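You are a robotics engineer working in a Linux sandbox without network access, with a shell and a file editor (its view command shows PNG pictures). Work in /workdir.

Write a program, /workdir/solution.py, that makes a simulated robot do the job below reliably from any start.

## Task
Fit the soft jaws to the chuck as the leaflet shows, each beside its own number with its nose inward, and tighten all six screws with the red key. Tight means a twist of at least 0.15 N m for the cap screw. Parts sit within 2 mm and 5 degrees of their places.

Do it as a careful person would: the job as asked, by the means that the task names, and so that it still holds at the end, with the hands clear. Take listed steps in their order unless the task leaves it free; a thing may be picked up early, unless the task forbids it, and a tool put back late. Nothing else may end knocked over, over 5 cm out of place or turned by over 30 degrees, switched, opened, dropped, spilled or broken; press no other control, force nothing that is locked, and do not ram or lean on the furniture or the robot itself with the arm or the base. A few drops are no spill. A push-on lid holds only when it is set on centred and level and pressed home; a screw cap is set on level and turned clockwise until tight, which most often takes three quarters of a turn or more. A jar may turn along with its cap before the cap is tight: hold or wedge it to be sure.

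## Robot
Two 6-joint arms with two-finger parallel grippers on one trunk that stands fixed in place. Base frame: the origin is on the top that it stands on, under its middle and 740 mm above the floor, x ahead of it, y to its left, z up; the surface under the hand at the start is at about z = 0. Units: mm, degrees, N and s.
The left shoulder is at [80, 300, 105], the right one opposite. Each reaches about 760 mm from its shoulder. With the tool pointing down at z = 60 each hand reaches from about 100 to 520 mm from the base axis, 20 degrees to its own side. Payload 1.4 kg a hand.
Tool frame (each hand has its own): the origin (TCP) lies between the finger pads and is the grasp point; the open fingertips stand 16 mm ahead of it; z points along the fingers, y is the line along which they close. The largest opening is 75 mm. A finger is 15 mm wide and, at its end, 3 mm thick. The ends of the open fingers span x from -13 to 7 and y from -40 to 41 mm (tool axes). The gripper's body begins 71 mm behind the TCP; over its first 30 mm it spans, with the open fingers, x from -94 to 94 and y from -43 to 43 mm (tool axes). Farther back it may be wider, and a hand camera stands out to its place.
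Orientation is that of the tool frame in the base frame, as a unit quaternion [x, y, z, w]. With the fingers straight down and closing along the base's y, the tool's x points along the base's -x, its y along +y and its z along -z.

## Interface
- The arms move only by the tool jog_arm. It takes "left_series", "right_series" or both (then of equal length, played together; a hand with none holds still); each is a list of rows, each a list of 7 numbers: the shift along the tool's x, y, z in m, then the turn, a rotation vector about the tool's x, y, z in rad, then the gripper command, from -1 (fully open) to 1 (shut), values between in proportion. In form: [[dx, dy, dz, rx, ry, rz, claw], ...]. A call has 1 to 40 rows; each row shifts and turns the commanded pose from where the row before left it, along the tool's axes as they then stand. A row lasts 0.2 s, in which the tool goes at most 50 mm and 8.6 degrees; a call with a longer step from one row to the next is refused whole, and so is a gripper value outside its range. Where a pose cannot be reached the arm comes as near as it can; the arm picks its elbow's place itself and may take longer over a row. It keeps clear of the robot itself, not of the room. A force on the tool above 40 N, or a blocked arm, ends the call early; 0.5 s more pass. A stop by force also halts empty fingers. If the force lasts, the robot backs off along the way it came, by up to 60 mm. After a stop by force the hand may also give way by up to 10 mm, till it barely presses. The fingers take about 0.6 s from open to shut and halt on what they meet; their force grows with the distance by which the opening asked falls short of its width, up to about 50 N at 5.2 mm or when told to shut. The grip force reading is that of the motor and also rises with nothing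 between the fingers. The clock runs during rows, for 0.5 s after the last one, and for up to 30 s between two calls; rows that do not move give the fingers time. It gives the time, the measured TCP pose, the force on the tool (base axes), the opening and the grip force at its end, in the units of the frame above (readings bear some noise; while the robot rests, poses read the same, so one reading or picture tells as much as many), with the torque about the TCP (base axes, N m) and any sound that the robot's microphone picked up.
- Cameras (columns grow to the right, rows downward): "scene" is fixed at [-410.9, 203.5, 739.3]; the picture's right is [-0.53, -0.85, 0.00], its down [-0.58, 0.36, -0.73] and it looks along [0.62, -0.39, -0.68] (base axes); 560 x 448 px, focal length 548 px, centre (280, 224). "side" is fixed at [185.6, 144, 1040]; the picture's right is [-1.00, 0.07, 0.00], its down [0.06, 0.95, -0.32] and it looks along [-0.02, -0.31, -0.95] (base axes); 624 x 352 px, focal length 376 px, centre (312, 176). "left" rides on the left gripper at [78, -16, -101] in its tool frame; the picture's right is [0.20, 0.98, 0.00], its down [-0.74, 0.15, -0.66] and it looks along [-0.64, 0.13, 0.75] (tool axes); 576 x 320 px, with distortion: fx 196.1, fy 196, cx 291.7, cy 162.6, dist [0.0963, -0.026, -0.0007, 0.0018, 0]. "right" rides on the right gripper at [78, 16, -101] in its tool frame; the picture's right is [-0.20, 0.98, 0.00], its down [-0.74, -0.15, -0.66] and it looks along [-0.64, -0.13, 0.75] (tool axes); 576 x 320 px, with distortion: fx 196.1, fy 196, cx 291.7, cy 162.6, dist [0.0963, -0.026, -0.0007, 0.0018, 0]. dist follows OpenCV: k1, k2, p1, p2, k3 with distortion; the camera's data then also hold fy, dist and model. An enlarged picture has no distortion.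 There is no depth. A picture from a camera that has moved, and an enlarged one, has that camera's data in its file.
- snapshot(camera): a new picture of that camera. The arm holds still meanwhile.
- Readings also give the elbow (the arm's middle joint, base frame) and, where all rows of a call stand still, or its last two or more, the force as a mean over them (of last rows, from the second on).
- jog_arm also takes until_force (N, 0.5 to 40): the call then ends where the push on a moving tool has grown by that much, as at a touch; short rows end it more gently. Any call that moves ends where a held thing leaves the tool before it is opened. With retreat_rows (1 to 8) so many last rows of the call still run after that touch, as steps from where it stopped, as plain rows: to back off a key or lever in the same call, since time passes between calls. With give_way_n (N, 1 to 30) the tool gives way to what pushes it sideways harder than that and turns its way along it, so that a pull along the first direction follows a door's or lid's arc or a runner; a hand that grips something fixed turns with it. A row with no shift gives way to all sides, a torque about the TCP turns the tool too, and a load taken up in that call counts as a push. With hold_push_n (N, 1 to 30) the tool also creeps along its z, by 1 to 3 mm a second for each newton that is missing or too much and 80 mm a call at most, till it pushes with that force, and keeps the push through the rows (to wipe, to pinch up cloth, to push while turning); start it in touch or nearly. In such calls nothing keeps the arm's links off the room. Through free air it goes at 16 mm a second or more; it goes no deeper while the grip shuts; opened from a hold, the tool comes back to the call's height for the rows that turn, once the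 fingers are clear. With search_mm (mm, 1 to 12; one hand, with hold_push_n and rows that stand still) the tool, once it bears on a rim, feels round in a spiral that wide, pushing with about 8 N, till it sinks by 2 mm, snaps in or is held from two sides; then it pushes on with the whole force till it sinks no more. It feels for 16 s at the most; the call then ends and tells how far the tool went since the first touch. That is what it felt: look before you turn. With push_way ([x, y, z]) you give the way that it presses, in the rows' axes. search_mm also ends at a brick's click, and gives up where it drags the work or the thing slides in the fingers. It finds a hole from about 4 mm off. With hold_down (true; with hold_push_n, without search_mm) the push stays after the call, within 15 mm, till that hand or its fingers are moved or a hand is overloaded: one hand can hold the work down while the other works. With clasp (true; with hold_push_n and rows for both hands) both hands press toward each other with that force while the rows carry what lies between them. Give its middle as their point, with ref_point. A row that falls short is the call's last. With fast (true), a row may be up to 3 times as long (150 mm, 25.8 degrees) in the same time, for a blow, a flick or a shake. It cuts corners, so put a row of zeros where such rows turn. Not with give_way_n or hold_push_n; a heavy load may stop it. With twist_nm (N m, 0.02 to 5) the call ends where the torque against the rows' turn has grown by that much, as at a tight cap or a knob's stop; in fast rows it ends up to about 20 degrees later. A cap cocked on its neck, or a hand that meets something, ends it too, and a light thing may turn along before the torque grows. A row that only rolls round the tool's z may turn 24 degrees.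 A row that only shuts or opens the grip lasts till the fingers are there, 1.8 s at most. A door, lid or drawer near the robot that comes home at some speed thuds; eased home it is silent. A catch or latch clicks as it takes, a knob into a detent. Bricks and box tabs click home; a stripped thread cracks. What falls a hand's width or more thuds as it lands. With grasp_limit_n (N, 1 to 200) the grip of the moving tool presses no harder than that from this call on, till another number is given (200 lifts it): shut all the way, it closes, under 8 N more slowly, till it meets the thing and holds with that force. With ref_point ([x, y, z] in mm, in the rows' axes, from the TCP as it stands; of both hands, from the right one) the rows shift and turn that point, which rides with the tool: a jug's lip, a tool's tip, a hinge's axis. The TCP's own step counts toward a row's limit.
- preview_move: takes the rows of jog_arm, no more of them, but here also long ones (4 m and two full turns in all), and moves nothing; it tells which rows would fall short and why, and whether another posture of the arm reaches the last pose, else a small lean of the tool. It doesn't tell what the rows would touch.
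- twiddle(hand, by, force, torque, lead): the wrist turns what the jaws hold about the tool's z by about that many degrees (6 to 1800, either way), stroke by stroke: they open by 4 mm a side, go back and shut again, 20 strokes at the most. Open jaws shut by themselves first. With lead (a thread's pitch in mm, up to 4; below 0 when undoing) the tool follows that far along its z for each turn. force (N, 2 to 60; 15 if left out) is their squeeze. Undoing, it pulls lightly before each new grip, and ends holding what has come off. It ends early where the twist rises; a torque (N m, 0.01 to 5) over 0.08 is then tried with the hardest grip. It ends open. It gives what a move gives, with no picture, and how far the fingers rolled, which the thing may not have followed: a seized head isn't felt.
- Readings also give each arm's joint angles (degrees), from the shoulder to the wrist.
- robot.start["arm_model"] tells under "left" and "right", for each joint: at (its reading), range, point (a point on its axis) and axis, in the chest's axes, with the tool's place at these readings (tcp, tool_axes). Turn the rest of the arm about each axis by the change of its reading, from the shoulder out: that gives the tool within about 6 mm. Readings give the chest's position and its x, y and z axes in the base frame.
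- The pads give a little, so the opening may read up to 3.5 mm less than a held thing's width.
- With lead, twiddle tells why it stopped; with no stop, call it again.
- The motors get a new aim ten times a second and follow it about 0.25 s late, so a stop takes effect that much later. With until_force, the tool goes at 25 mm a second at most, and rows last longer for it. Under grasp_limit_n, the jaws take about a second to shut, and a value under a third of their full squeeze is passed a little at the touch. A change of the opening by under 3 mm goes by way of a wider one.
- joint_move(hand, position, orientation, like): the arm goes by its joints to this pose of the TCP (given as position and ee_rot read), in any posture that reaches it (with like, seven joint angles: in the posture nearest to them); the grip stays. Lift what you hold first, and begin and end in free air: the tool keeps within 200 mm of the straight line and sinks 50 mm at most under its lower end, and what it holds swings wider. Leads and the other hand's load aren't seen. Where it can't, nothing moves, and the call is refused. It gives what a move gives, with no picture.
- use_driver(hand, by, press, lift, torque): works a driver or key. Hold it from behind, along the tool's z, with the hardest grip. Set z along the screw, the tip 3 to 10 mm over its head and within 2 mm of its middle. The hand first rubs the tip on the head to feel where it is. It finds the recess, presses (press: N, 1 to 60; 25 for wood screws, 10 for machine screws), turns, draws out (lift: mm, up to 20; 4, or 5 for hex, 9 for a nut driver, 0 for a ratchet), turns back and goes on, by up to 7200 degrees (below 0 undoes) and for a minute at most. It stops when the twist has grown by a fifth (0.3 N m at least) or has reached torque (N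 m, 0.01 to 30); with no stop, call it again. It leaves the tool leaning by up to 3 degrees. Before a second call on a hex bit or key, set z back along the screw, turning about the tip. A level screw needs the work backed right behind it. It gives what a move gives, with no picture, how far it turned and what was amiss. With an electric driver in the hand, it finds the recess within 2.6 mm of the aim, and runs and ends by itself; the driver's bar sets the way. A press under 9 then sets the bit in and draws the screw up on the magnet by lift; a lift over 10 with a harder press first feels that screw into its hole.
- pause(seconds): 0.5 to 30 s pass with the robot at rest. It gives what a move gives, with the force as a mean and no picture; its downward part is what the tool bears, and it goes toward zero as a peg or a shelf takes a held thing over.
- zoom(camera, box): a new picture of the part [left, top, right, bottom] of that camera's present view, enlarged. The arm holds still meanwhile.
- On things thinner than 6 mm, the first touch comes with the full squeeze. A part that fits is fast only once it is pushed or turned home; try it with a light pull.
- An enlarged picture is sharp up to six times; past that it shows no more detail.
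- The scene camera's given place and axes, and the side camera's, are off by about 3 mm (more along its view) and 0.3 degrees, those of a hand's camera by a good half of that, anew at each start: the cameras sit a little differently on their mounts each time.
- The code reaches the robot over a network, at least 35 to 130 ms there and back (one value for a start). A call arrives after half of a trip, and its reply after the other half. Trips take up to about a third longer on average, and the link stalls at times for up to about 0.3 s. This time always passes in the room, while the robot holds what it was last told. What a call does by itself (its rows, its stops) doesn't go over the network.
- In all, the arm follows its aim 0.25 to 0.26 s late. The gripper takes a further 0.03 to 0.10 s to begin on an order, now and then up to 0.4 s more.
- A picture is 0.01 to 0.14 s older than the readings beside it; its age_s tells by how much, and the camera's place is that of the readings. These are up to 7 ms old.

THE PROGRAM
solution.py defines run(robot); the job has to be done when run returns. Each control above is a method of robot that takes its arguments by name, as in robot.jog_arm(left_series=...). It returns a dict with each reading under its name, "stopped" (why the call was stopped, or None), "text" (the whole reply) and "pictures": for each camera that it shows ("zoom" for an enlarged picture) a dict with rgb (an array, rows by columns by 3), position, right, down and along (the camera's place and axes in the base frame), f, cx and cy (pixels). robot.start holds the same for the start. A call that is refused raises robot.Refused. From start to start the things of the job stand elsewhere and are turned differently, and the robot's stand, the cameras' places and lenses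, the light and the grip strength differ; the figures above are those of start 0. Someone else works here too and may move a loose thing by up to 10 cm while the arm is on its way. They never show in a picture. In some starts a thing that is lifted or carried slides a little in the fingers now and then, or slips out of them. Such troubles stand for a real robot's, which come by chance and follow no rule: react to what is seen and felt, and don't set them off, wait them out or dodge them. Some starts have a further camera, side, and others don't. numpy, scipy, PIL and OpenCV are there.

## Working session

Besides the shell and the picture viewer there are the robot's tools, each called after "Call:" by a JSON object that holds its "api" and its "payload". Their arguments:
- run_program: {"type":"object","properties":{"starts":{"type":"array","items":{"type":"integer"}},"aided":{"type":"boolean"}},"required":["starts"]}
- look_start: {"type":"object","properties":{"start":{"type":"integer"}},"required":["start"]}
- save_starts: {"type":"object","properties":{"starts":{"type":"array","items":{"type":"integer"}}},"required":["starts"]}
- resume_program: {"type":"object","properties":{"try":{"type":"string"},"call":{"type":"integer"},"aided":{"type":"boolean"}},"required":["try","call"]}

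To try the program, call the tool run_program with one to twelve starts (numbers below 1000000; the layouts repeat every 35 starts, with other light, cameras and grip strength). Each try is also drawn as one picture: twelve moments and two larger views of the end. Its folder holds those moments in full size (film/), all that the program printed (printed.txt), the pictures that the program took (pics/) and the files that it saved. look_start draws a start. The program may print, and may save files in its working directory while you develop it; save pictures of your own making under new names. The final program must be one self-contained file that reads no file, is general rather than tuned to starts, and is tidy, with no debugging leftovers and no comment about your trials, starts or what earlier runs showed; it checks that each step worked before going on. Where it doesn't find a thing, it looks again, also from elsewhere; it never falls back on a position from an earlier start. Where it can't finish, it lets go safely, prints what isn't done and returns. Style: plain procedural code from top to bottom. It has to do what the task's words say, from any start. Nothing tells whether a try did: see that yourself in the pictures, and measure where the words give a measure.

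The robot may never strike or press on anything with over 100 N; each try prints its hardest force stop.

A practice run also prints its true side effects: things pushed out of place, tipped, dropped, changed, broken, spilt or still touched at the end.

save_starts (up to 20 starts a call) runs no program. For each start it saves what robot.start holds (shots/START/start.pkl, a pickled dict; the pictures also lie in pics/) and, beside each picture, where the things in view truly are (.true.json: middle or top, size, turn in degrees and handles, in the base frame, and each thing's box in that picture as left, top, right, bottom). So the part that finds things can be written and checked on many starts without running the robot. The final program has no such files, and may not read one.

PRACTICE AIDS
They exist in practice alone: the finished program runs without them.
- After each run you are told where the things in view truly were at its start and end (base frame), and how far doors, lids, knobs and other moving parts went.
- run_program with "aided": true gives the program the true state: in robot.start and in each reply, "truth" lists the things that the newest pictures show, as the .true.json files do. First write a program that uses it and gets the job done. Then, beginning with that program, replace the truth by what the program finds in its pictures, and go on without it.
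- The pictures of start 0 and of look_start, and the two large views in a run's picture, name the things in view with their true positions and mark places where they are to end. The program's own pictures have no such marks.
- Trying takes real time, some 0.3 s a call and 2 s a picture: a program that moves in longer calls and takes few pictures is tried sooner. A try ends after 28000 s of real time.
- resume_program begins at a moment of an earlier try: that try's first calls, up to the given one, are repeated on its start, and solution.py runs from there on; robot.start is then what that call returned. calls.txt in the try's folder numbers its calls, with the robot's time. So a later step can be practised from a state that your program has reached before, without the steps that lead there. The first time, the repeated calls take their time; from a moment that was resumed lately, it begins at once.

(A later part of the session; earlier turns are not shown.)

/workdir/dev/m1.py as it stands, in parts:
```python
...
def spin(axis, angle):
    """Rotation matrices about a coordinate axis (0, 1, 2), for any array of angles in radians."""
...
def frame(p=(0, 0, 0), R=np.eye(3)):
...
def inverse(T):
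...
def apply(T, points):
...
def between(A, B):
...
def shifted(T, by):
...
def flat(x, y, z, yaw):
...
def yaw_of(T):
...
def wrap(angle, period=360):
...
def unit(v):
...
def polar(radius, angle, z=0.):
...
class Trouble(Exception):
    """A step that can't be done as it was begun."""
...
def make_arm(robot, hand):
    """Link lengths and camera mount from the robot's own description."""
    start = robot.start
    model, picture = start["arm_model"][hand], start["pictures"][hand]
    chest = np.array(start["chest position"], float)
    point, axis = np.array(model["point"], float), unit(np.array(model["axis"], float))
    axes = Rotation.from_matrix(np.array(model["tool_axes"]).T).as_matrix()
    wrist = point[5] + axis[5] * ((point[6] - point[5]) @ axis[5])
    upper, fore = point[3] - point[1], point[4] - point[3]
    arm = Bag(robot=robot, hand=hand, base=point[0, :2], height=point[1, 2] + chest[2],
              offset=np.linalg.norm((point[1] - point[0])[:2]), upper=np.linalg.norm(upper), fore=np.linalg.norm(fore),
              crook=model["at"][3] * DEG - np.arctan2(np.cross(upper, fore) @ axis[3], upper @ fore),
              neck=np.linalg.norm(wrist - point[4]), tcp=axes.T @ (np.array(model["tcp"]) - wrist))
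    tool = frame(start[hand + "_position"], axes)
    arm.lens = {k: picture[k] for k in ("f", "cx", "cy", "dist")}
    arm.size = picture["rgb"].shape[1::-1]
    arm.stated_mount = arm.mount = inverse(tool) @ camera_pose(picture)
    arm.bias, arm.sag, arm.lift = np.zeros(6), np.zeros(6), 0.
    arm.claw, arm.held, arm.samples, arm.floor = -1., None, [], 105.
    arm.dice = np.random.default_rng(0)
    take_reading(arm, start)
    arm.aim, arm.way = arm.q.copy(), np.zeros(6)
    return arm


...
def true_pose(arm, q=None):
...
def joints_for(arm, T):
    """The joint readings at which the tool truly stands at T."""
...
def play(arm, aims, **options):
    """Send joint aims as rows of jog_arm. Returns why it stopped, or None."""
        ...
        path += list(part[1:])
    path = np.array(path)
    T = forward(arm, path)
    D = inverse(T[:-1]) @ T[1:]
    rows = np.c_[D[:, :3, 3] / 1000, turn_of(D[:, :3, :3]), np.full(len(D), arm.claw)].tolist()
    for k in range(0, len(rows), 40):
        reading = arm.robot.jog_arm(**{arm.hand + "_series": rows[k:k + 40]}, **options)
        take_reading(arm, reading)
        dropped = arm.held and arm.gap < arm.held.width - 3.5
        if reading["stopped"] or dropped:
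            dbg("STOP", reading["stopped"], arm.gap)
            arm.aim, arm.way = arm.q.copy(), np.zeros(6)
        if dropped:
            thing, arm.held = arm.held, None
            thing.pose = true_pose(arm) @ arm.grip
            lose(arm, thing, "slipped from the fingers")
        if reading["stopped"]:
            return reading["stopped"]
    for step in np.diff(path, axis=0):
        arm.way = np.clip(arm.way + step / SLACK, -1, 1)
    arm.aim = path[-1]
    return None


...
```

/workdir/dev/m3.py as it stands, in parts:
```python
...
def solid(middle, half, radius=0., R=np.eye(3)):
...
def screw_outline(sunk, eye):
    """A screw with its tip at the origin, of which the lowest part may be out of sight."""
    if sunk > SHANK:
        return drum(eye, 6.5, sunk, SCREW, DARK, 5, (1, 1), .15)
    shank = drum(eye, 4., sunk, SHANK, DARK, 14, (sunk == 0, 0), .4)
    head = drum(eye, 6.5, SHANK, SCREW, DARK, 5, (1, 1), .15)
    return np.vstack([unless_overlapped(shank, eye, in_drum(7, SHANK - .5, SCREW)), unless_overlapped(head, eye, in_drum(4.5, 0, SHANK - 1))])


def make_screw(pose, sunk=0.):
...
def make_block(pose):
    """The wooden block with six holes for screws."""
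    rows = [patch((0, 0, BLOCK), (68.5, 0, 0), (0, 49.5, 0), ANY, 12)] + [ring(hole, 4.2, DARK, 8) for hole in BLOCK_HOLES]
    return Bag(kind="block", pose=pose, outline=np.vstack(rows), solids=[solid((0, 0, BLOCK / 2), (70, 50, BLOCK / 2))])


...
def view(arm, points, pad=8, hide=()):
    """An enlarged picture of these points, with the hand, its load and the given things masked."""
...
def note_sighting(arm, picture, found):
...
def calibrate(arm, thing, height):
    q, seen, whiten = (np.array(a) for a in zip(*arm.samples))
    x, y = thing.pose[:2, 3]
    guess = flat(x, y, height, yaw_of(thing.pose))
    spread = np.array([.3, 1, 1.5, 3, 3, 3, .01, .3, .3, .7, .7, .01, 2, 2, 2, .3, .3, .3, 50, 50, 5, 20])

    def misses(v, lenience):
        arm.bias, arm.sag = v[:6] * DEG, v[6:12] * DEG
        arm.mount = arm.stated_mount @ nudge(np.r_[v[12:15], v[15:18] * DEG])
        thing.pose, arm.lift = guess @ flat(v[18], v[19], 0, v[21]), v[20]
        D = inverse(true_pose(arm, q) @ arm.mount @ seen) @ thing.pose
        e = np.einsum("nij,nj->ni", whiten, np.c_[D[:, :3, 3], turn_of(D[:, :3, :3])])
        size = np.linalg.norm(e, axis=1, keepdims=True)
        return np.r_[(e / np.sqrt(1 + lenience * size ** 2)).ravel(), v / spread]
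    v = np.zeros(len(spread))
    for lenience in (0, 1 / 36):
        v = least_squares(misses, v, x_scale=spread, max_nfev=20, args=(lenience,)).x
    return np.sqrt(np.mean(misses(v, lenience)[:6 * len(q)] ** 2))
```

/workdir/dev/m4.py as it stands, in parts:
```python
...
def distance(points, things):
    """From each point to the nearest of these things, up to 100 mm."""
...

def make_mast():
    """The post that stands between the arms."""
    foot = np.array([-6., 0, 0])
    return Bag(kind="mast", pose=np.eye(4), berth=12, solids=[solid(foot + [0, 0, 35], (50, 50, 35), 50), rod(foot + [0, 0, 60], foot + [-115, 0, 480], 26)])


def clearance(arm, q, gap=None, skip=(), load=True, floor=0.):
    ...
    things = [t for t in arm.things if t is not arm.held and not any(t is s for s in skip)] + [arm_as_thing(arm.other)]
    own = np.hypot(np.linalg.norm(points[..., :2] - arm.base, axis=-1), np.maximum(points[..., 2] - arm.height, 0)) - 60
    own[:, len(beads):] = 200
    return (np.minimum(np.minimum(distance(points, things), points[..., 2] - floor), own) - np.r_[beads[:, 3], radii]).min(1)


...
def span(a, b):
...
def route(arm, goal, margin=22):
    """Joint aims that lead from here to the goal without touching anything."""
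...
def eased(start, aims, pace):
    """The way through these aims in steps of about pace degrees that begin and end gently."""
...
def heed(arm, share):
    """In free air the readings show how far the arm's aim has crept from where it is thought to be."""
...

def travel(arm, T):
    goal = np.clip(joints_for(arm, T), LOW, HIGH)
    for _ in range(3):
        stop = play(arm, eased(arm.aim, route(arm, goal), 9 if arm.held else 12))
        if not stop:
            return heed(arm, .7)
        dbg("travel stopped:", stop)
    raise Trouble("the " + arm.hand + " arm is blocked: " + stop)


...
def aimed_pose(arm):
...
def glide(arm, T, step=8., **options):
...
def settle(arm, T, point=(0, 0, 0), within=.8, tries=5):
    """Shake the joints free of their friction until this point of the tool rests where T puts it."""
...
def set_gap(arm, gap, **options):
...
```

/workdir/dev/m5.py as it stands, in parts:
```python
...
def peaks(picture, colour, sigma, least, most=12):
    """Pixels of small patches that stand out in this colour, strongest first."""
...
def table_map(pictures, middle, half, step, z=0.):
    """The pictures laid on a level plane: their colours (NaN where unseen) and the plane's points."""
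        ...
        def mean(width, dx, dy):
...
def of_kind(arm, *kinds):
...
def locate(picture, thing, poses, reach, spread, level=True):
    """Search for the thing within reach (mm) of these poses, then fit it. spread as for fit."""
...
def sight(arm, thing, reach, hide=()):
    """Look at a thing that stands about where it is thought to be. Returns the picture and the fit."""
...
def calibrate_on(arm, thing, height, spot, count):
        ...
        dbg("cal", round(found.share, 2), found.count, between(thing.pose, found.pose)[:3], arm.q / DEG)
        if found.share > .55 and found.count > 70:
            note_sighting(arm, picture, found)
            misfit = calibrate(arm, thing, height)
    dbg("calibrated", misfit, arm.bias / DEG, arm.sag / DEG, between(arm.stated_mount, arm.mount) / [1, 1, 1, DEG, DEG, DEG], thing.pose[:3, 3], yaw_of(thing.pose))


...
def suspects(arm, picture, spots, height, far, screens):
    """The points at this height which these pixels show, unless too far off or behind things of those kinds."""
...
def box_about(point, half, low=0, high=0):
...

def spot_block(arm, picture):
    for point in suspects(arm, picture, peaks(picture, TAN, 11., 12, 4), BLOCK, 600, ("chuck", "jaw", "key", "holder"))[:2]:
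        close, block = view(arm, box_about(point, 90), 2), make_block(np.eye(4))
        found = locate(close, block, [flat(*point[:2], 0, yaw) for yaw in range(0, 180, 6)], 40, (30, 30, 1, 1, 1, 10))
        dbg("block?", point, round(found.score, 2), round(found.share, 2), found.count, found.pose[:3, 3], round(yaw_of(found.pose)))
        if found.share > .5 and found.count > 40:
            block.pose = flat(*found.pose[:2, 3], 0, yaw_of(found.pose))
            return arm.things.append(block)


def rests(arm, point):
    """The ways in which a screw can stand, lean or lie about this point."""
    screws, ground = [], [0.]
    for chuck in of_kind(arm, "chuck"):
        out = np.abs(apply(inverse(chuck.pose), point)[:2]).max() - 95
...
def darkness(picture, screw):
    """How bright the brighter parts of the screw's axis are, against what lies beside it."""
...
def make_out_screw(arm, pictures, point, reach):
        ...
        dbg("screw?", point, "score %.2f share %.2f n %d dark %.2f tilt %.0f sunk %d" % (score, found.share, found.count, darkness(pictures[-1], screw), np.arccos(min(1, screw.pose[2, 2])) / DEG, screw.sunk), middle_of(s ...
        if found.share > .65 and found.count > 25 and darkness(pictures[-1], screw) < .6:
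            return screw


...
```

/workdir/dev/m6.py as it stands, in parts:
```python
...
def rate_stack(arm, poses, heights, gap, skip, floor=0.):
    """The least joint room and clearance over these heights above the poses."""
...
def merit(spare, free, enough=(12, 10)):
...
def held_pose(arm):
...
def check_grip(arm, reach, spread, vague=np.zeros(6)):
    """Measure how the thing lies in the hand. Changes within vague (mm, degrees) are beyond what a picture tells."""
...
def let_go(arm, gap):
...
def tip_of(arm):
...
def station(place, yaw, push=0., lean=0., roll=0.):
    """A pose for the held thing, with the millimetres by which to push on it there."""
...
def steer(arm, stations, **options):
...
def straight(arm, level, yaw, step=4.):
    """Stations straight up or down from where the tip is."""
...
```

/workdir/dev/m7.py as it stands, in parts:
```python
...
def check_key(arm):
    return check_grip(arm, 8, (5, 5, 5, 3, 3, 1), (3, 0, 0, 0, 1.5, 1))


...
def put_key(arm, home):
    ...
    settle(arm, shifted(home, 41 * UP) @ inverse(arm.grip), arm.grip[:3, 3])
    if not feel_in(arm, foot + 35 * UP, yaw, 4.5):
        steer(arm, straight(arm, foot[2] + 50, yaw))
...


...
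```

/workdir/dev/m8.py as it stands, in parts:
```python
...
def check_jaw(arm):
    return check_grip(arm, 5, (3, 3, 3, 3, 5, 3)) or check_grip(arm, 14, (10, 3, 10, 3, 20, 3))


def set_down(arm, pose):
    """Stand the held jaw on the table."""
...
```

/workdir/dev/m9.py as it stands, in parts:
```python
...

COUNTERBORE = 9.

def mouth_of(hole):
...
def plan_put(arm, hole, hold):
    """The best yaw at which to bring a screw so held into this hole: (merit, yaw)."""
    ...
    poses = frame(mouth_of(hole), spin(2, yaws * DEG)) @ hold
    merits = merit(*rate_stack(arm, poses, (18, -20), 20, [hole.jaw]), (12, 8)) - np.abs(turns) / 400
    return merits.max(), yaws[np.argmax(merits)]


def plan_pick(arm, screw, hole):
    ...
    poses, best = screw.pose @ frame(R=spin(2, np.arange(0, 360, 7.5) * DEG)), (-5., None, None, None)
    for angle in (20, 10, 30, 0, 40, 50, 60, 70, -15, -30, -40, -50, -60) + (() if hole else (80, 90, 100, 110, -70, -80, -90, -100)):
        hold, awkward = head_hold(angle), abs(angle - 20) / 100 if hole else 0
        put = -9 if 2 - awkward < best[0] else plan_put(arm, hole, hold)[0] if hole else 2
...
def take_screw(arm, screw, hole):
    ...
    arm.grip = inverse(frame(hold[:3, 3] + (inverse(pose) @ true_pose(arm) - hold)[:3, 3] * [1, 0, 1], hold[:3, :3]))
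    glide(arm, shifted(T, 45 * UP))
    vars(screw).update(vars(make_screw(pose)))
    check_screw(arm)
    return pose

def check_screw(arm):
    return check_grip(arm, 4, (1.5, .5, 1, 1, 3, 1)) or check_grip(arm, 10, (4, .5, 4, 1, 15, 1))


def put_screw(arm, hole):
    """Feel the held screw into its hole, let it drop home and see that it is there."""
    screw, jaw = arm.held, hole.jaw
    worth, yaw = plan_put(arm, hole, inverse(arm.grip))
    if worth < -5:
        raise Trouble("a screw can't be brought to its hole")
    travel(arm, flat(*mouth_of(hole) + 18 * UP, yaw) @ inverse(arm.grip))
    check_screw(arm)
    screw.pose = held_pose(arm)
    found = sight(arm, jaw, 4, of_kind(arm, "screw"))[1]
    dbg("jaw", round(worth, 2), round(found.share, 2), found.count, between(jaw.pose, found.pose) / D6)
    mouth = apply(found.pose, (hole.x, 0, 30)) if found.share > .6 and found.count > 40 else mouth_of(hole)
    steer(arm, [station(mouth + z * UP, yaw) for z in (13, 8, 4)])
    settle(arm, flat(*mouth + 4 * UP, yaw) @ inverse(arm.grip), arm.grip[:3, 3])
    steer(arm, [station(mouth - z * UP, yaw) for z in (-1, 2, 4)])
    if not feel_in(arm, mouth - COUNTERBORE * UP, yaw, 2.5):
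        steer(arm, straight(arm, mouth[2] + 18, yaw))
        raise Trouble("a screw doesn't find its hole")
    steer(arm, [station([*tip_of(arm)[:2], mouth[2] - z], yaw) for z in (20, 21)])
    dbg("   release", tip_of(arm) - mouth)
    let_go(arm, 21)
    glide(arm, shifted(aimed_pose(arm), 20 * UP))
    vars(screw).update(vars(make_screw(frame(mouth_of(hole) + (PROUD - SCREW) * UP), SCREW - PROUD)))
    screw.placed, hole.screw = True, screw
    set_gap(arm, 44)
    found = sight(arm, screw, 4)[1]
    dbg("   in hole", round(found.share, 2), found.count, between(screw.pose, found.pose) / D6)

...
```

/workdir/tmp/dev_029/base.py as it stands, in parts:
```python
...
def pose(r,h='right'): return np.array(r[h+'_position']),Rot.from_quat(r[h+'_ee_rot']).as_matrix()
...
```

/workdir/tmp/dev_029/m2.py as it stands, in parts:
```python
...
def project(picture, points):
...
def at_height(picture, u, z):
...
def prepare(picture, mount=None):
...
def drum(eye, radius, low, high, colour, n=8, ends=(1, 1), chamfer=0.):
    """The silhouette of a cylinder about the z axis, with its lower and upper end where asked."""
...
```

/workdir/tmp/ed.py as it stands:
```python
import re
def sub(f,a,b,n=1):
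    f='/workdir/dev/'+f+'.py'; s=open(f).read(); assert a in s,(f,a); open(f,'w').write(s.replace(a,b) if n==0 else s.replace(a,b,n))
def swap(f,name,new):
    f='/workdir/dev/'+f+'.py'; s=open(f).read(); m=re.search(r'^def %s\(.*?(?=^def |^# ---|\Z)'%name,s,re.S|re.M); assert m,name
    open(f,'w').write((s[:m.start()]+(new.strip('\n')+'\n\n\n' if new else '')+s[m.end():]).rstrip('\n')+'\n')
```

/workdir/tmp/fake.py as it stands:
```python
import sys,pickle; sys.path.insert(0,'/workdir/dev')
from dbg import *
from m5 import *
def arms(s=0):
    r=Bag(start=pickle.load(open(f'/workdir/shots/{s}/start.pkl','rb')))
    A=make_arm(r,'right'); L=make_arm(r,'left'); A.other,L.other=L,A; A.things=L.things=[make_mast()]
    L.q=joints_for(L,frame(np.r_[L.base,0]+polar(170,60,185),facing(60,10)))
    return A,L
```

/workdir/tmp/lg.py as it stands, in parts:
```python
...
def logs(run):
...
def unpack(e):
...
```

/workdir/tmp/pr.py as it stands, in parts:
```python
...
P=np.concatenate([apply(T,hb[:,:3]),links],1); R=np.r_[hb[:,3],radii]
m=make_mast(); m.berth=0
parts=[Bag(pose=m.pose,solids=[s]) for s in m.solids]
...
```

View /workdir/tmp/a.jpg

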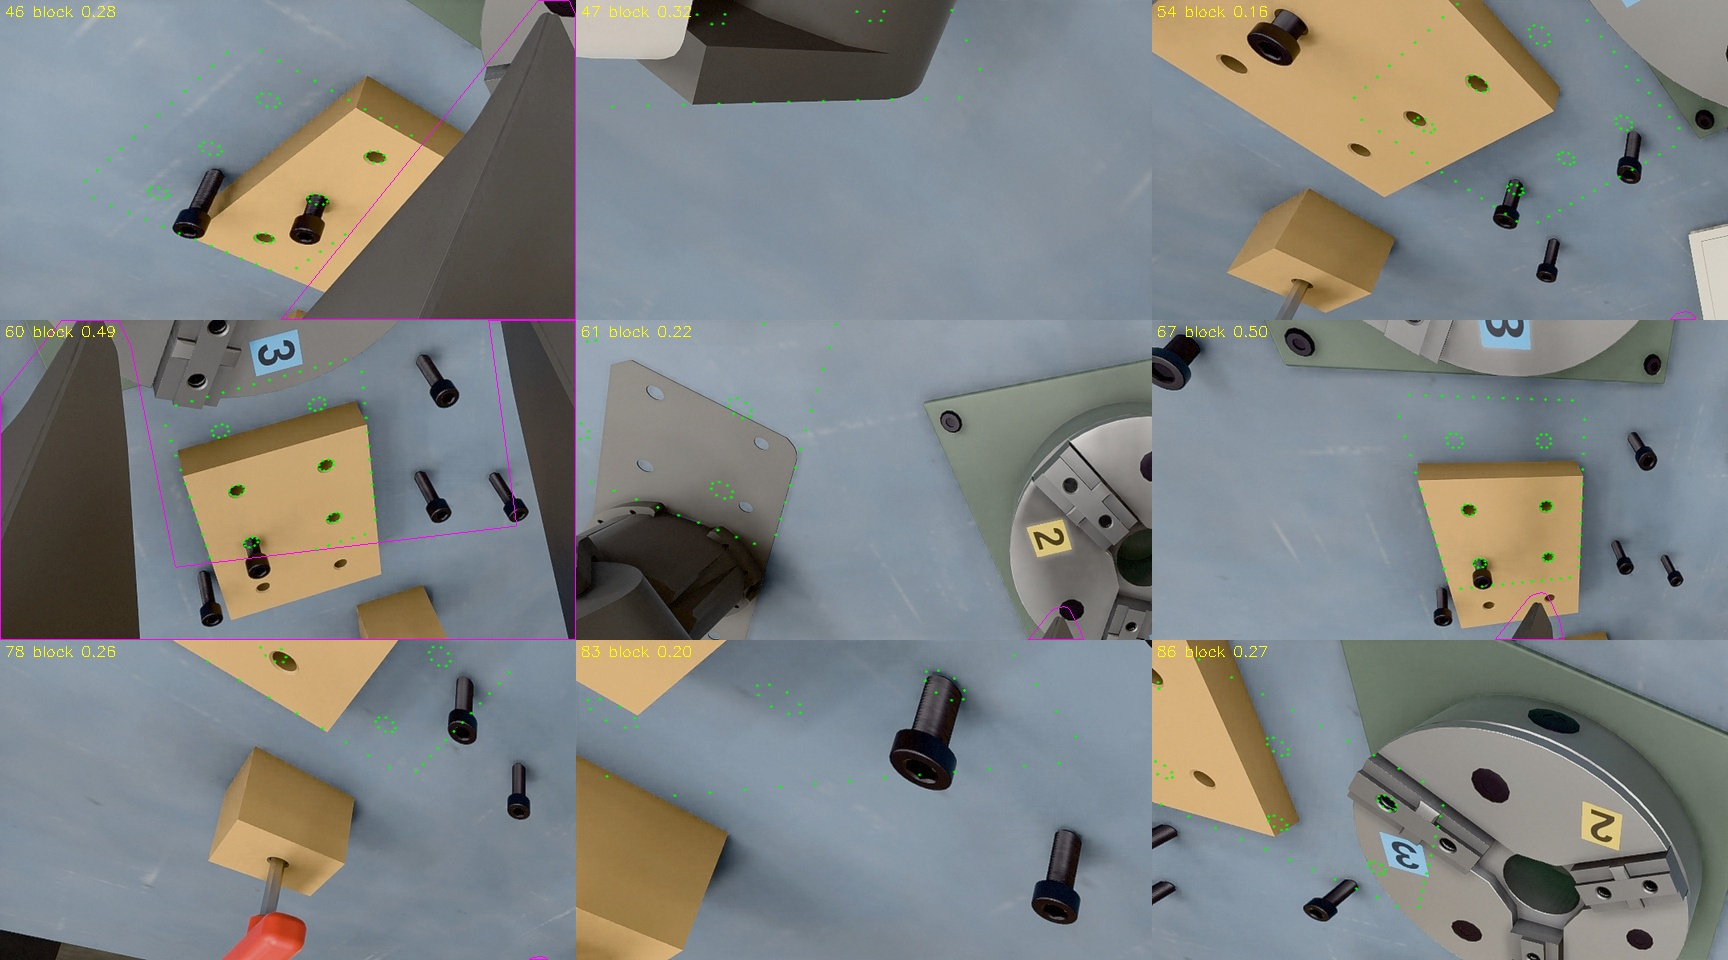

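```bash
cd /workdir/tmp; cp -r ../dev dev_034; cat > e1.py <<'EOF'
from ed import *
# 1. the robot's own keep-out
sub('m1','''        dropped = arm.held and arm.gap < arm.held.width - 3.5
        if reading["stopped"] or dropped:
            dbg("STOP", reading["stopped"], arm.gap)
''','''        stop, dropped = reading["stopped"], arm.held and arm.gap < arm.held.width - 3.5
        if "out of reach" in reading["text"]: dbg("SHORT", [l for l in reading["text"].split("\\n") if "out of reach" in l])  # DBG
        if "robot's body" in reading["text"]:
            stop = "it would meet the robot's body"
        if stop or dropped:
            dbg("STOP", stop, arm.gap, arm.q / DEG)
''')
sub('m1','''        if reading["stopped"]:
            return reading["stopped"]
''','''        if stop:
            if "twist_nm" not in options:
                arm.blocked.append(path[min(np.argmin(np.abs(path - arm.q).max(1)) + 1, len(path) - 1)])
            return stop
''')
sub('m1','arm.claw, arm.held, arm.samples, arm.floor = -1., None, [], 105.','arm.claw, arm.held, arm.samples, arm.blocked, arm.floor = -1., None, [], [], 105.')
swap('m4','make_mast','''def make_mast():
    """The post that leans back between the arms, with the room that the robot keeps round it."""
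    foot, lean = np.array([8., 0, 60]), np.array([-188., 0, 420])
    return Bag(kind="mast", pose=np.eye(4), berth=5, solids=[solid((-6, 0, 30), (57, 57, 30), 57), rod(foot, foot + lean, 28), rod(foot + .55 * lean, foot + lean, 70)])''')
sub('m4','''np.maximum(points[..., 2] - arm.height, 0)) - 60
    own[:, len(beads):] = 200
    return (np.minimum(np.minimum(distance(points, things), points[..., 2] - floor), own) - np.r_[beads[:, 3], radii]).min(1)
''','''np.maximum(points[..., 2] - 85, 0)) - 80
    own[:, len(beads):] = 200
    free = (np.minimum(np.minimum(distance(points, things), points[..., 2] - floor), own) - np.r_[beads[:, 3], radii]).min(1)
    return np.min([free] + [span(q, blocked) - 4 for blocked in arm.blocked], 0)
''')
# block
sub('m3','(68.5, 0, 0), (0, 49.5, 0), ANY, 12)','(68.5, 0, 0), (0, 49.5, 0), TAN, 12)')
swap('m5','spot_block','''def spot_block(arm, picture):
    """Enlarge each wide patch of the colour of wood until one proves to be the block."""
    for point in suspects(arm, picture, peaks(picture, TAN, 11., 12, 4), BLOCK, 600, ("chuck", "jaw", "key", "holder"))[:3]:
        layers, points = table_map([picture], point, 160, 4., BLOCK)
        tan = np.nan_to_num(layers[0] @ TAN, nan=-999)
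        regions = cv2.connectedComponents((tan > (tan[38:43, 38:43].max() + np.median(tan[tan > -999])) / 2).astype("u1"))[1]
        wood = points[regions == regions[38:43, 38:43].max()]
        if 4500 < 16 * len(wood) < 24000:
            close, block = view(arm, box_about(wood.mean(0), 90), 2), make_block(np.eye(4))
            found = locate(close, block, [flat(*wood.mean(0)[:2], 0, yaw) for yaw in range(0, 180, 6)], 45, (30, 30, 3, 1, 1, 10))
            dbg("block?", wood.mean(0), 16 * len(wood), round(found.score, 2), round(found.share, 2), found.count, found.pose[:3, 3], round(yaw_of(found.pose)))
            if found.share > .62 and found.count > 40:
                block.pose = flat(*at_height(close, project(close, apply(found.pose, BLOCK * UP)), BLOCK)[:2], 0, yaw_of(found.pose))
                return arm.things.append(block)''')
EOF
python e1.py; cat > tb.py <<'EOF'
from lg import *
import m5
for run in ['030_start35','030_start36','030_start46','030_start62']:
    L=logs(run)
    for e in [e for e in L if e['tag']=='wide'][6:22]:
        p=unpack(e); A,_=arms(0)
        m5.view=lambda *a,**k:p
        print(run,e['call'],end=' '); m5.spot_block(A,p); print()
EOF
python tb.py 2>&1 | grep "block?" | cut -c1-150
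```

```text
030_start35 38 block? [ 383.87 -318.4    20.  ] 6640 0.36 0.74 34 [ 409.   -299.01   -1.27] 135
030_start35 49 block? [ 574.89 -373.     20.  ] 7872 0.34 0.32 30 [ 565.24 -380.93   -0.29] 137
block? [ 420.23 -296.4    20.  ] 10656 0.76 0.94 65 [ 409.95 -300.47    0.58] 135
030_start35 56 block? [ 388.11 -271.5    20.  ] 9296 0.46 0.98 58 [ 409.31 -296.61   -0.  ] 136
030_start35 63 block? [ 404.35 -293.31   20.  ] 13008 0.73 0.98 81 [ 411.11 -299.88    0.67] 135
030_start35 73 block? [276.79 261.01  20.  ] 5296 0.24 0.16 7 [290.97 223.67  -0.13] 58
030_start35 77 block? [ 574.99 -373.41   20.  ] 7072 0.32 0.25 24 [ 558.85 -371.71    0.25] 127
block? [ 748.35 -484.     20.  ] 7168 0.2 0.18 17 [ 706.1  -488.11    0.25] 140
030_start35 82 block? [513.   -39.33  20.  ] 19744 0.29 0.18 17 [489.3  -73.59  -0.15] 15
030_start35 90 block? [ 399.23 -295.71   20.  ] 14448 0.84 0.96 92 [ 408.99 -299.83   -2.25] 135
030_start35 111 block? [ 400.89 -295.07   20.  ] 13152 0.67 0.99 82 [ 410.47 -299.99    0.11] 135
030_start35 160 block? [ 107.61 -389.09   20.  ] 13280 0.31 0.2 12 [  83.35 -389.     -0.6 ] 29
030_start36 39 block? [ 471.25 -315.59   20.  ] 5632 0.3 0.76 34 [ 503.07 -298.55   -0.74] 134
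030_start36 48 block? [ 508.8  -298.36   20.  ] 13024 0.85 0.94 79 [ 504.85 -300.31    1.38] 135
030_start36 53 block? [ 495.14 -315.01   20.  ] 11792 0.7 0.97 77 [ 506.56 -305.75   -0.82] 135
030_start36 56 block? [ 502.72 -308.88   20.  ] 14448 0.85 0.97 93 [ 508.82 -303.43   -2.93] 136
030_start36 70 block? [ 867.68 -432.68   20.  ] 8144 0.25 0.2 16 [ 857.29 -427.97   -0.29] 177
030_start36 76 block? [ 482.74 -295.95   20.  ] 10736 0.57 0.82 59 [ 505.59 -303.12   -0.26] 136
030_start36 298 block? [ 502.   -299.18   20.  ] 14128 0.89 0.89 84 [ 505.89 -301.33   -0.  ] 136
030_start36 306 block? [ 470.15 -266.56   20.  ] 5200 0.45 0.28 22 [ 477.42 -303.16   -0.48] 105
030_start46 38 block? [  83.81 -245.45   20.  ] 5264 0.3 0.19 11 [  91.73 -268.02   -1.35] 98
030_start46 45 block? [ 393.33 -260.44   20.  ] 13344 0.81 0.96 92 [ 398.14 -261.83    0.13] 136
030_start46 61 block? [  76.09 -293.57   20.  ] 14880 0.21 0.26 25 [  68.17 -252.46    0.45] 103
030_start46 64 block? [ 562.5  -323.61   20.  ] 5696 0.35 0.26 15 [ 544.3  -328.2    -0.17] 128
030_start46 69 block? [ 560.29 -327.47   20.  ] 7136 0.33 0.2 19 [ 556.41 -332.73   -0.64] 151
block? [ 403.85 -263.53   20.  ] 11104 0.77 0.87 66 [ 400.42 -262.58   -2.39] 136
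030_start46 73 block? [ 606.66 -349.18   20.  ] 9184 0.28 0.19 18 [ 611.33 -384.5     0.86] 148
block? [ 602.45 -347.33   20.  ] 9920 0.3 0.17 16 [ 611.32 -384.46    0.68] 148
block? [ 397.8  -270.75   20.  ] 11056 0.8 0.93 71 [ 398.67 -262.56   -1.7 ] 136
030_start46 76 block? [ 387.45 -255.71   20.  ] 11808 0.66 0.97 75 [ 400.46 -259.38   -1.94] 136
030_start46 91 block? [ 392.48 -251.84   20.  ] 12480 0.72 0.96 82 [ 399.23 -259.94   -0.3 ] 137
030_start46 102 block? [-322.31  -81.05   20.  ] 13680 0.17 0.25 15 [-383.22  -75.23    0.03] 47
030_start46 108 block? [ 726.57 -431.78   20.  ] 6144 0.18 0.12 11 [ 694.91 -437.9    -0.31] 150
block? [ 559.94 -329.45   20.  ] 6800 0.3 0.18 16 [ 552.22 -345.78   -0.02] 154
030_start46 112 block? [ 771.37 -110.26   20.  ] 5840 0.25 0.19 15 [ 739.81 -131.03   -0.94] 48
030_start46 118 block? [ 556.13 -323.15   20.  ] 4880 0.27 0.29 24 [ 527.1  -351.37    1.33] 43
block? [ 410.39 -274.27   20.  ] 9456 0.68 0.97 61 [ 399.73 -262.05   -0.6 ] 136
030_start62 50 block? [ 572.85 -359.89   20.  ] 14896 0.77 0.96 92 [ 575.5  -363.02    3.48] 136
030_start62 76 block? [ 570.73 -320.11   20.  ] 4800 0.27 0.29 27 [ 537.79 -258.39   -0.53] 121
block? [ 294.75 -602.13   20.  ] 12240 0.16 0.21 15 [ 308.4  -644.04   -0.31] 136
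030_start62 85 block? [ 573.36 -360.24   20.  ] 15168 0.78 0.97 93 [ 575.49 -363.26    3.61] 136
030_start62 97 block? [ 575.65 -361.8    20.  ] 14112 0.82 0.99 91 [ 579.97 -365.42    1.41] 135
030_start62 109 block? [ 552.41 -319.41   20.  ] 5728 0.28 0.39 32 [ 517.64 -298.63    0.26] 132
block? [ 107.57 -372.7    20.  ] 6432 0.16 0.12 7 [  98.84 -391.49   -0.3 ] 3
030_start62 126 block? [ 574.92 -361.36   20.  ] 14752 0.8 0.99 95 [ 578.67 -364.99    1.17] 136
030_start62 154 block? [  86.81 -245.48   20.  ] 5008 0.23 0.19 10 [  72.4  -261.98    1.18] 65
030_start62 165 block? [ 577.38 -372.7    20.  ] 12352 0.84 0.8 63 [ 577.7  -366.17    0.03] 136
030_start62 173 block? [ 554.83 -386.09   20.  ] 6192 0.37 0.77 37 [ 578.72 -363.78    0.13] 136
030_start62 204 block? [ 111.25 -325.84   20.  ] 4976 0.18 0.13 6 [  92.18 -300.49   -0.07] 138
030_start62 213 block? [ 560.65 -319.86   20.  ] 5488 0.28 0.39 19 [ 565.35 -340.21   -0.32] -3
```

```bash
cd /workdir/tmp; cat > e2.py <<'EOF'
from ed import *
sub('m3','''        return drum(eye, 6.5, sunk, SCREW, DARK, 5, (1, 1), .15)
    shank = drum(eye, 4., sunk, SHANK, DARK, 14, (sunk == 0, 0), .4)
    head = drum(eye, 6.5, SHANK, SCREW, DARK, 5, (1, 1), .15)''','''        return drum(eye, 6.42, sunk, SCREW, DARK, 5, (0, 1), .15)
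    shank = drum(eye, 3.93, sunk, SHANK, DARK, 14, (sunk == 0, 0), .45)
    head = drum(eye, 6.42, SHANK, SCREW, DARK, 5, (1, 1), .15)''')
swap('m4','travel','''def travel(arm, T):
    goal = np.clip(joints_for(arm, T), LOW, HIGH)
    for _ in range(4):
        if not play(arm, eased(arm.aim, route(arm, goal), 9 if arm.held else 12)) and span(arm.q, goal) < 10:
            return heed(arm, .7)
        dbg("travel short", (arm.q - goal) / DEG)
        arm.aim = arm.q.copy()
    raise Trouble("the " + arm.hand + " arm is blocked")''')
sub('m5','if found.share > .65 and found.count > 25 and darkness(pictures[-1], screw) < .6:','if found.share > .7 and found.count > 25 and darkness(pictures[-1], screw) < (.9 if found.share > .85 else .6):')
sub('m9','COUNTERBORE = 9.','COUNTERBORE = 6.8')
sub('m9','''    merits = merit(*rate_stack(arm, poses, (18, -20), 20, [hole.jaw]), (12, 8)) - np.abs(turns) / 400
''','''    across = np.abs(np.sin((yaws - yaw_of(hole.jaw.pose)) * DEG))
    merits = merit(*rate_stack(arm, poses, (18, -20), 20, [hole.jaw]), (12, 8)) - np.abs(turns) / 600 - across / 5
''')
sub('m9','for angle in (20, 10, 30, 0,','for angle in (10, 20, 0, 30,')
sub('m9','abs(angle - 20) / 100','abs(angle - 10) / 100')
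swap('m9','check_screw','''def check_screw(arm):
    return check_grip(arm, 4, (.7, .5, .7, 1, 1.5, 1)) or check_grip(arm, 10, (4, .5, 4, 1, 15, 1))


def peck_in(arm, floor, yaw):
    """Set the tip on the floor of the counterbore, each time where the hole is likeliest to be, till it goes in."""
    ray = unit(tip_of(arm) - (true_pose(arm) @ arm.mount)[:3, 3])
    errors = arm.dice.normal(0, .7, (1500, 3)) + arm.dice.normal(0, 1.3, (1500, 1)) * ray
    near = np.linalg.norm(errors[:300, None, :2] - errors[:, :2], axis=2) < 1
    belief, drift = np.ones(len(errors)), np.zeros(3)
    for k in range(9):
        guess = floor - np.r_[errors[np.argmax(near @ belief), :2], belief @ errors[:, 2] / belief.sum()]
        spot = guess - drift
        steer(arm, straight(arm, spot[2] + 3.5, yaw))
        settle(arm, flat(*spot + 3.5 * UP, yaw) @ inverse(arm.grip), arm.grip[:3, 3], .6, 2)
        above = tip_of(arm)  # DBG
        steer(arm, [station(spot + z * UP, yaw, push) for z, push in ((2, 0), (.5, 1), (0, 4), (0, 7), (0, 7))])
        tip = tip_of(arm)
        dbg("   peck", k, *[spin(2, -yaw * DEG) @ (p - floor) for p in (guess, above, tip)])
        if goes_on_down(arm, spot[2], yaw):
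            return True
        miss = tip + errors - floor
        belief *= (np.exp(-(miss[:, 2] / 1.2) ** 2 / (k + 1)) + .02) * np.where(np.hypot(miss[:, 0], miss[:, 1]) < 1, .2, 1)
        drift += .4 * np.clip(tip - guess, -1, 1) * [1, 1, 0]
    return False''')
swap('m9','put_screw','''def put_screw(arm, hole):
    """Feel the held screw into its hole, let it drop home and see that it is there."""
    screw, jaw = arm.held, hole.jaw
    worth, yaw = plan_put(arm, hole, inverse(arm.grip))
    if worth < -5:
        raise Trouble("a screw can't be brought to its hole")
    travel(arm, flat(*mouth_of(hole) + 18 * UP, yaw) @ inverse(arm.grip))
    check_screw(arm)
    screw.pose = held_pose(arm)
    found = sight(arm, jaw, 4, of_kind(arm, "screw"))[1]
    dbg("jaw", round(worth, 2), round(found.share, 2), found.count, between(jaw.pose, found.pose) / D6, "yaw", round(wrap(yaw - yaw_of(jaw.pose))))
    mouth = apply(found.pose, (hole.x, 0, 30)) if found.share > .6 and found.count > 40 else mouth_of(hole)
    steer(arm, [station(mouth + z * UP, yaw) for z in (13, 8, 4)])
    settle(arm, flat(*mouth + 4 * UP, yaw) @ inverse(arm.grip), arm.grip[:3, 3])
    if not peck_in(arm, mouth - COUNTERBORE * UP, yaw):
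        steer(arm, straight(arm, mouth[2] + 18, yaw))
        raise Trouble("a screw doesn't find its hole")
    steer(arm, straight(arm, mouth[2] - 19, yaw))
    dbg("   release", spin(2, -yaw * DEG) @ (tip_of(arm) - mouth))
    let_go(arm, 21)
    glide(arm, shifted(aimed_pose(arm), 20 * UP))
    vars(screw).update(vars(make_screw(frame(mouth_of(hole) + (PROUD - SCREW) * UP), SCREW - PROUD)))
    screw.placed, hole.screw = True, screw
    set_gap(arm, 44)
    picture, on_jaw = sight(arm, jaw, 4, of_kind(arm, "screw"))
    found = locate(prepare(picture, arm.mount), screw, [on_jaw.pose @ frame((hole.x, 0, 30 + PROUD - SCREW))], 1, (.5, .5, 2, 1, 1, 1), False)
    dbg("   in hole", round(on_jaw.share, 2), between(jaw.pose, on_jaw.pose) / D6, round(found.share, 2), found.count, (inverse(on_jaw.pose) @ found.pose)[:3, 3], darkness(picture, Bag(**{**vars(screw), "pose": found.pose})))''')
swap('m6','feel_in','''def goes_on_down(arm, level, yaw):
    """Whether a tip that is pushed on a hole's mouth at this level has found the way in."""
    tip = tip_of(arm)
    if tip[2] < level - 2.8:
        steer(arm, [station([*tip[:2], level - z], yaw, 6) for z in (2, 4, 6, 7)])
        dbg("   deeper", tip_of(arm)[2] - level)
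    return tip_of(arm)[2] < level - 8


def feel_in(arm, mouth, yaw):
    """Set the tip down here and there about the mouth of a hole, till it goes in."""
    for k in range(12):
        spot = mouth + polar(2.2 * np.sqrt(k), yaw + 137.5 * k)
        steer(arm, straight(arm, mouth[2] + 5, yaw) + [station(spot + z * UP, yaw, push) for z, push in ((5, 0), (5, 0), (3, 0), (1, 1), (0, 4), (0, 8), (0, 8))])
        dbg("   feel", k, tip_of(arm) - mouth)
        if goes_on_down(arm, mouth[2], yaw):
            return True
    return False''')
sub('m7','feel_in(arm, foot + 35 * UP, yaw, 4.5)','feel_in(arm, foot + 35 * UP, yaw)')
sub('m7','''    return check_grip(arm, 8, (5, 5, 5, 3, 3, 1), (3, 0, 0, 0, 1.5, 1))''','''    vague = (3, 0, 0, 0, 1.5, 1)
    return check_grip(arm, 8, (5, 5, 5, 3, 3, 1), vague) or check_grip(arm, 24, (15, 5, 15, 3, 15, 1), vague)''')
# jaws
sub('m8','''    glide(arm, shifted(T, 45 * UP))
    check_jaw(arm)
''','''    stood = held_pose(arm)
    glide(arm, shifted(T, 45 * UP))
    check_jaw(arm)
    slid = between(inverse(grip), inverse(arm.grip))
    if np.linalg.norm(slid[:3]) > 9 or np.linalg.norm(slid[3:]) > 12 * DEG:
        set_down(arm, flat(*stood[:3, 3], yaw_of(stood)))
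        raise Trouble("a jaw slid in the fingers")
''')
sub('m8','check_grip(arm, 14, (10, 3, 10, 3, 20, 3))','check_grip(arm, 22, (10, 3, 10, 3, 20, 3))')
sub('m5','''        if found.share > .55 and found.count > 70:
            note_sighting(arm, picture, found)
            misfit = calibrate(arm, thing, height)
    dbg("calibrated", misfit,''','''        if found.share > .55 and found.count > 70:
            note_sighting(arm, picture, found)
            calibrate(arm, thing, height)
    dbg("calibrated", len(arm.samples),''')
sub('m3','''    return np.sqrt(np.mean(misses(v, lenience)[:6 * len(q)] ** 2))''','''    misses(v, lenience)''')
EOF
python e2.py; cat ../runs/030_start46/printed.txt | sed -n '/CHECKPOINT s2/,$p' | cut -c1-220 | head -30; python lg.py 030_start46 "c>=205" 3
```

```text
CHECKPOINT s2 call 208
jaw merits [1] [-9.] [-9.]
lookout left [142.37   1.14 195.  ] 81 <lambda> 6.5 of 6.7
left sight 0.0 0 [-0.  0.  0.  0.  0.  0.]
cal 0.0 0 [-0.  0.  0.] [-145.93   -4.38   76.63 -171.12  -66.28 -144.93]
TROUBLE no free way for the left arm
== step 3 at 259 s cpu 42
CHECKPOINT s3 call 216
jaw merits [1] [-9.] [-9.]
lookout left [156.57   5.43 195.  ] 81 <lambda> 5.5 of 5.9
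left sight 0.0 0 [-0.  0.  0.  0.  0.  0.]
cal 0.0 0 [-0.  0.  0.] [-127.92    5.23   94.93 -171.45  -57.48 -145.93]
cal 0.0 0 [-0.  0.  0.] [-127.69    5.51   99.1  -171.02  -53.12 -145.22]
cal 0.0 0 [-0.  0.  0.] [-126.34   -2.71  106.79 -163.81  -35.29 -139.21]
cal 0.0 0 [-0.  0.  0.] [-127.79   -5.89  104.7   179.9   -39.51 -116.2 ]
cal 0.0 0 [-0.  0.  0.] [-127.03   -9.84  102.39  170.2   -48.25  -97.1 ]
cal 0.0 0 [-0.  0.  0.] [-127.03  -11.31  103.64  168.82  -52.44  -94.62]
Traceback (most recent call last):
  File "solution.py", line 11, in run
    if not next_step(A,job): break
           ~~~~~~~~~^^^^^^^
  File "/workdir/dev/m10.py", line 43, in next_step
    fit_a_jaw(arm, job.chuck)
    ~~~~~~~~~^^^^^^^^^^^^^^^^
  File "/workdir/dev/m8.py", line 141, in fit_a_jaw
    return fetch_jaw(right.other, jaw, seat_of(chuck, jaw.number))
  File "/workdir/dev/m8.py", line 158, in fetch_jaw
    calibrate_on(left, jaw, 0, (20, 0, 95), 6)
    ~~~~~~~~~~~~^^^^^^^^^^^^^^^^^^^^^^^^^^^^^^
  File "/workdir/dev/m5.py", line 141, in calibrate_on
13
```

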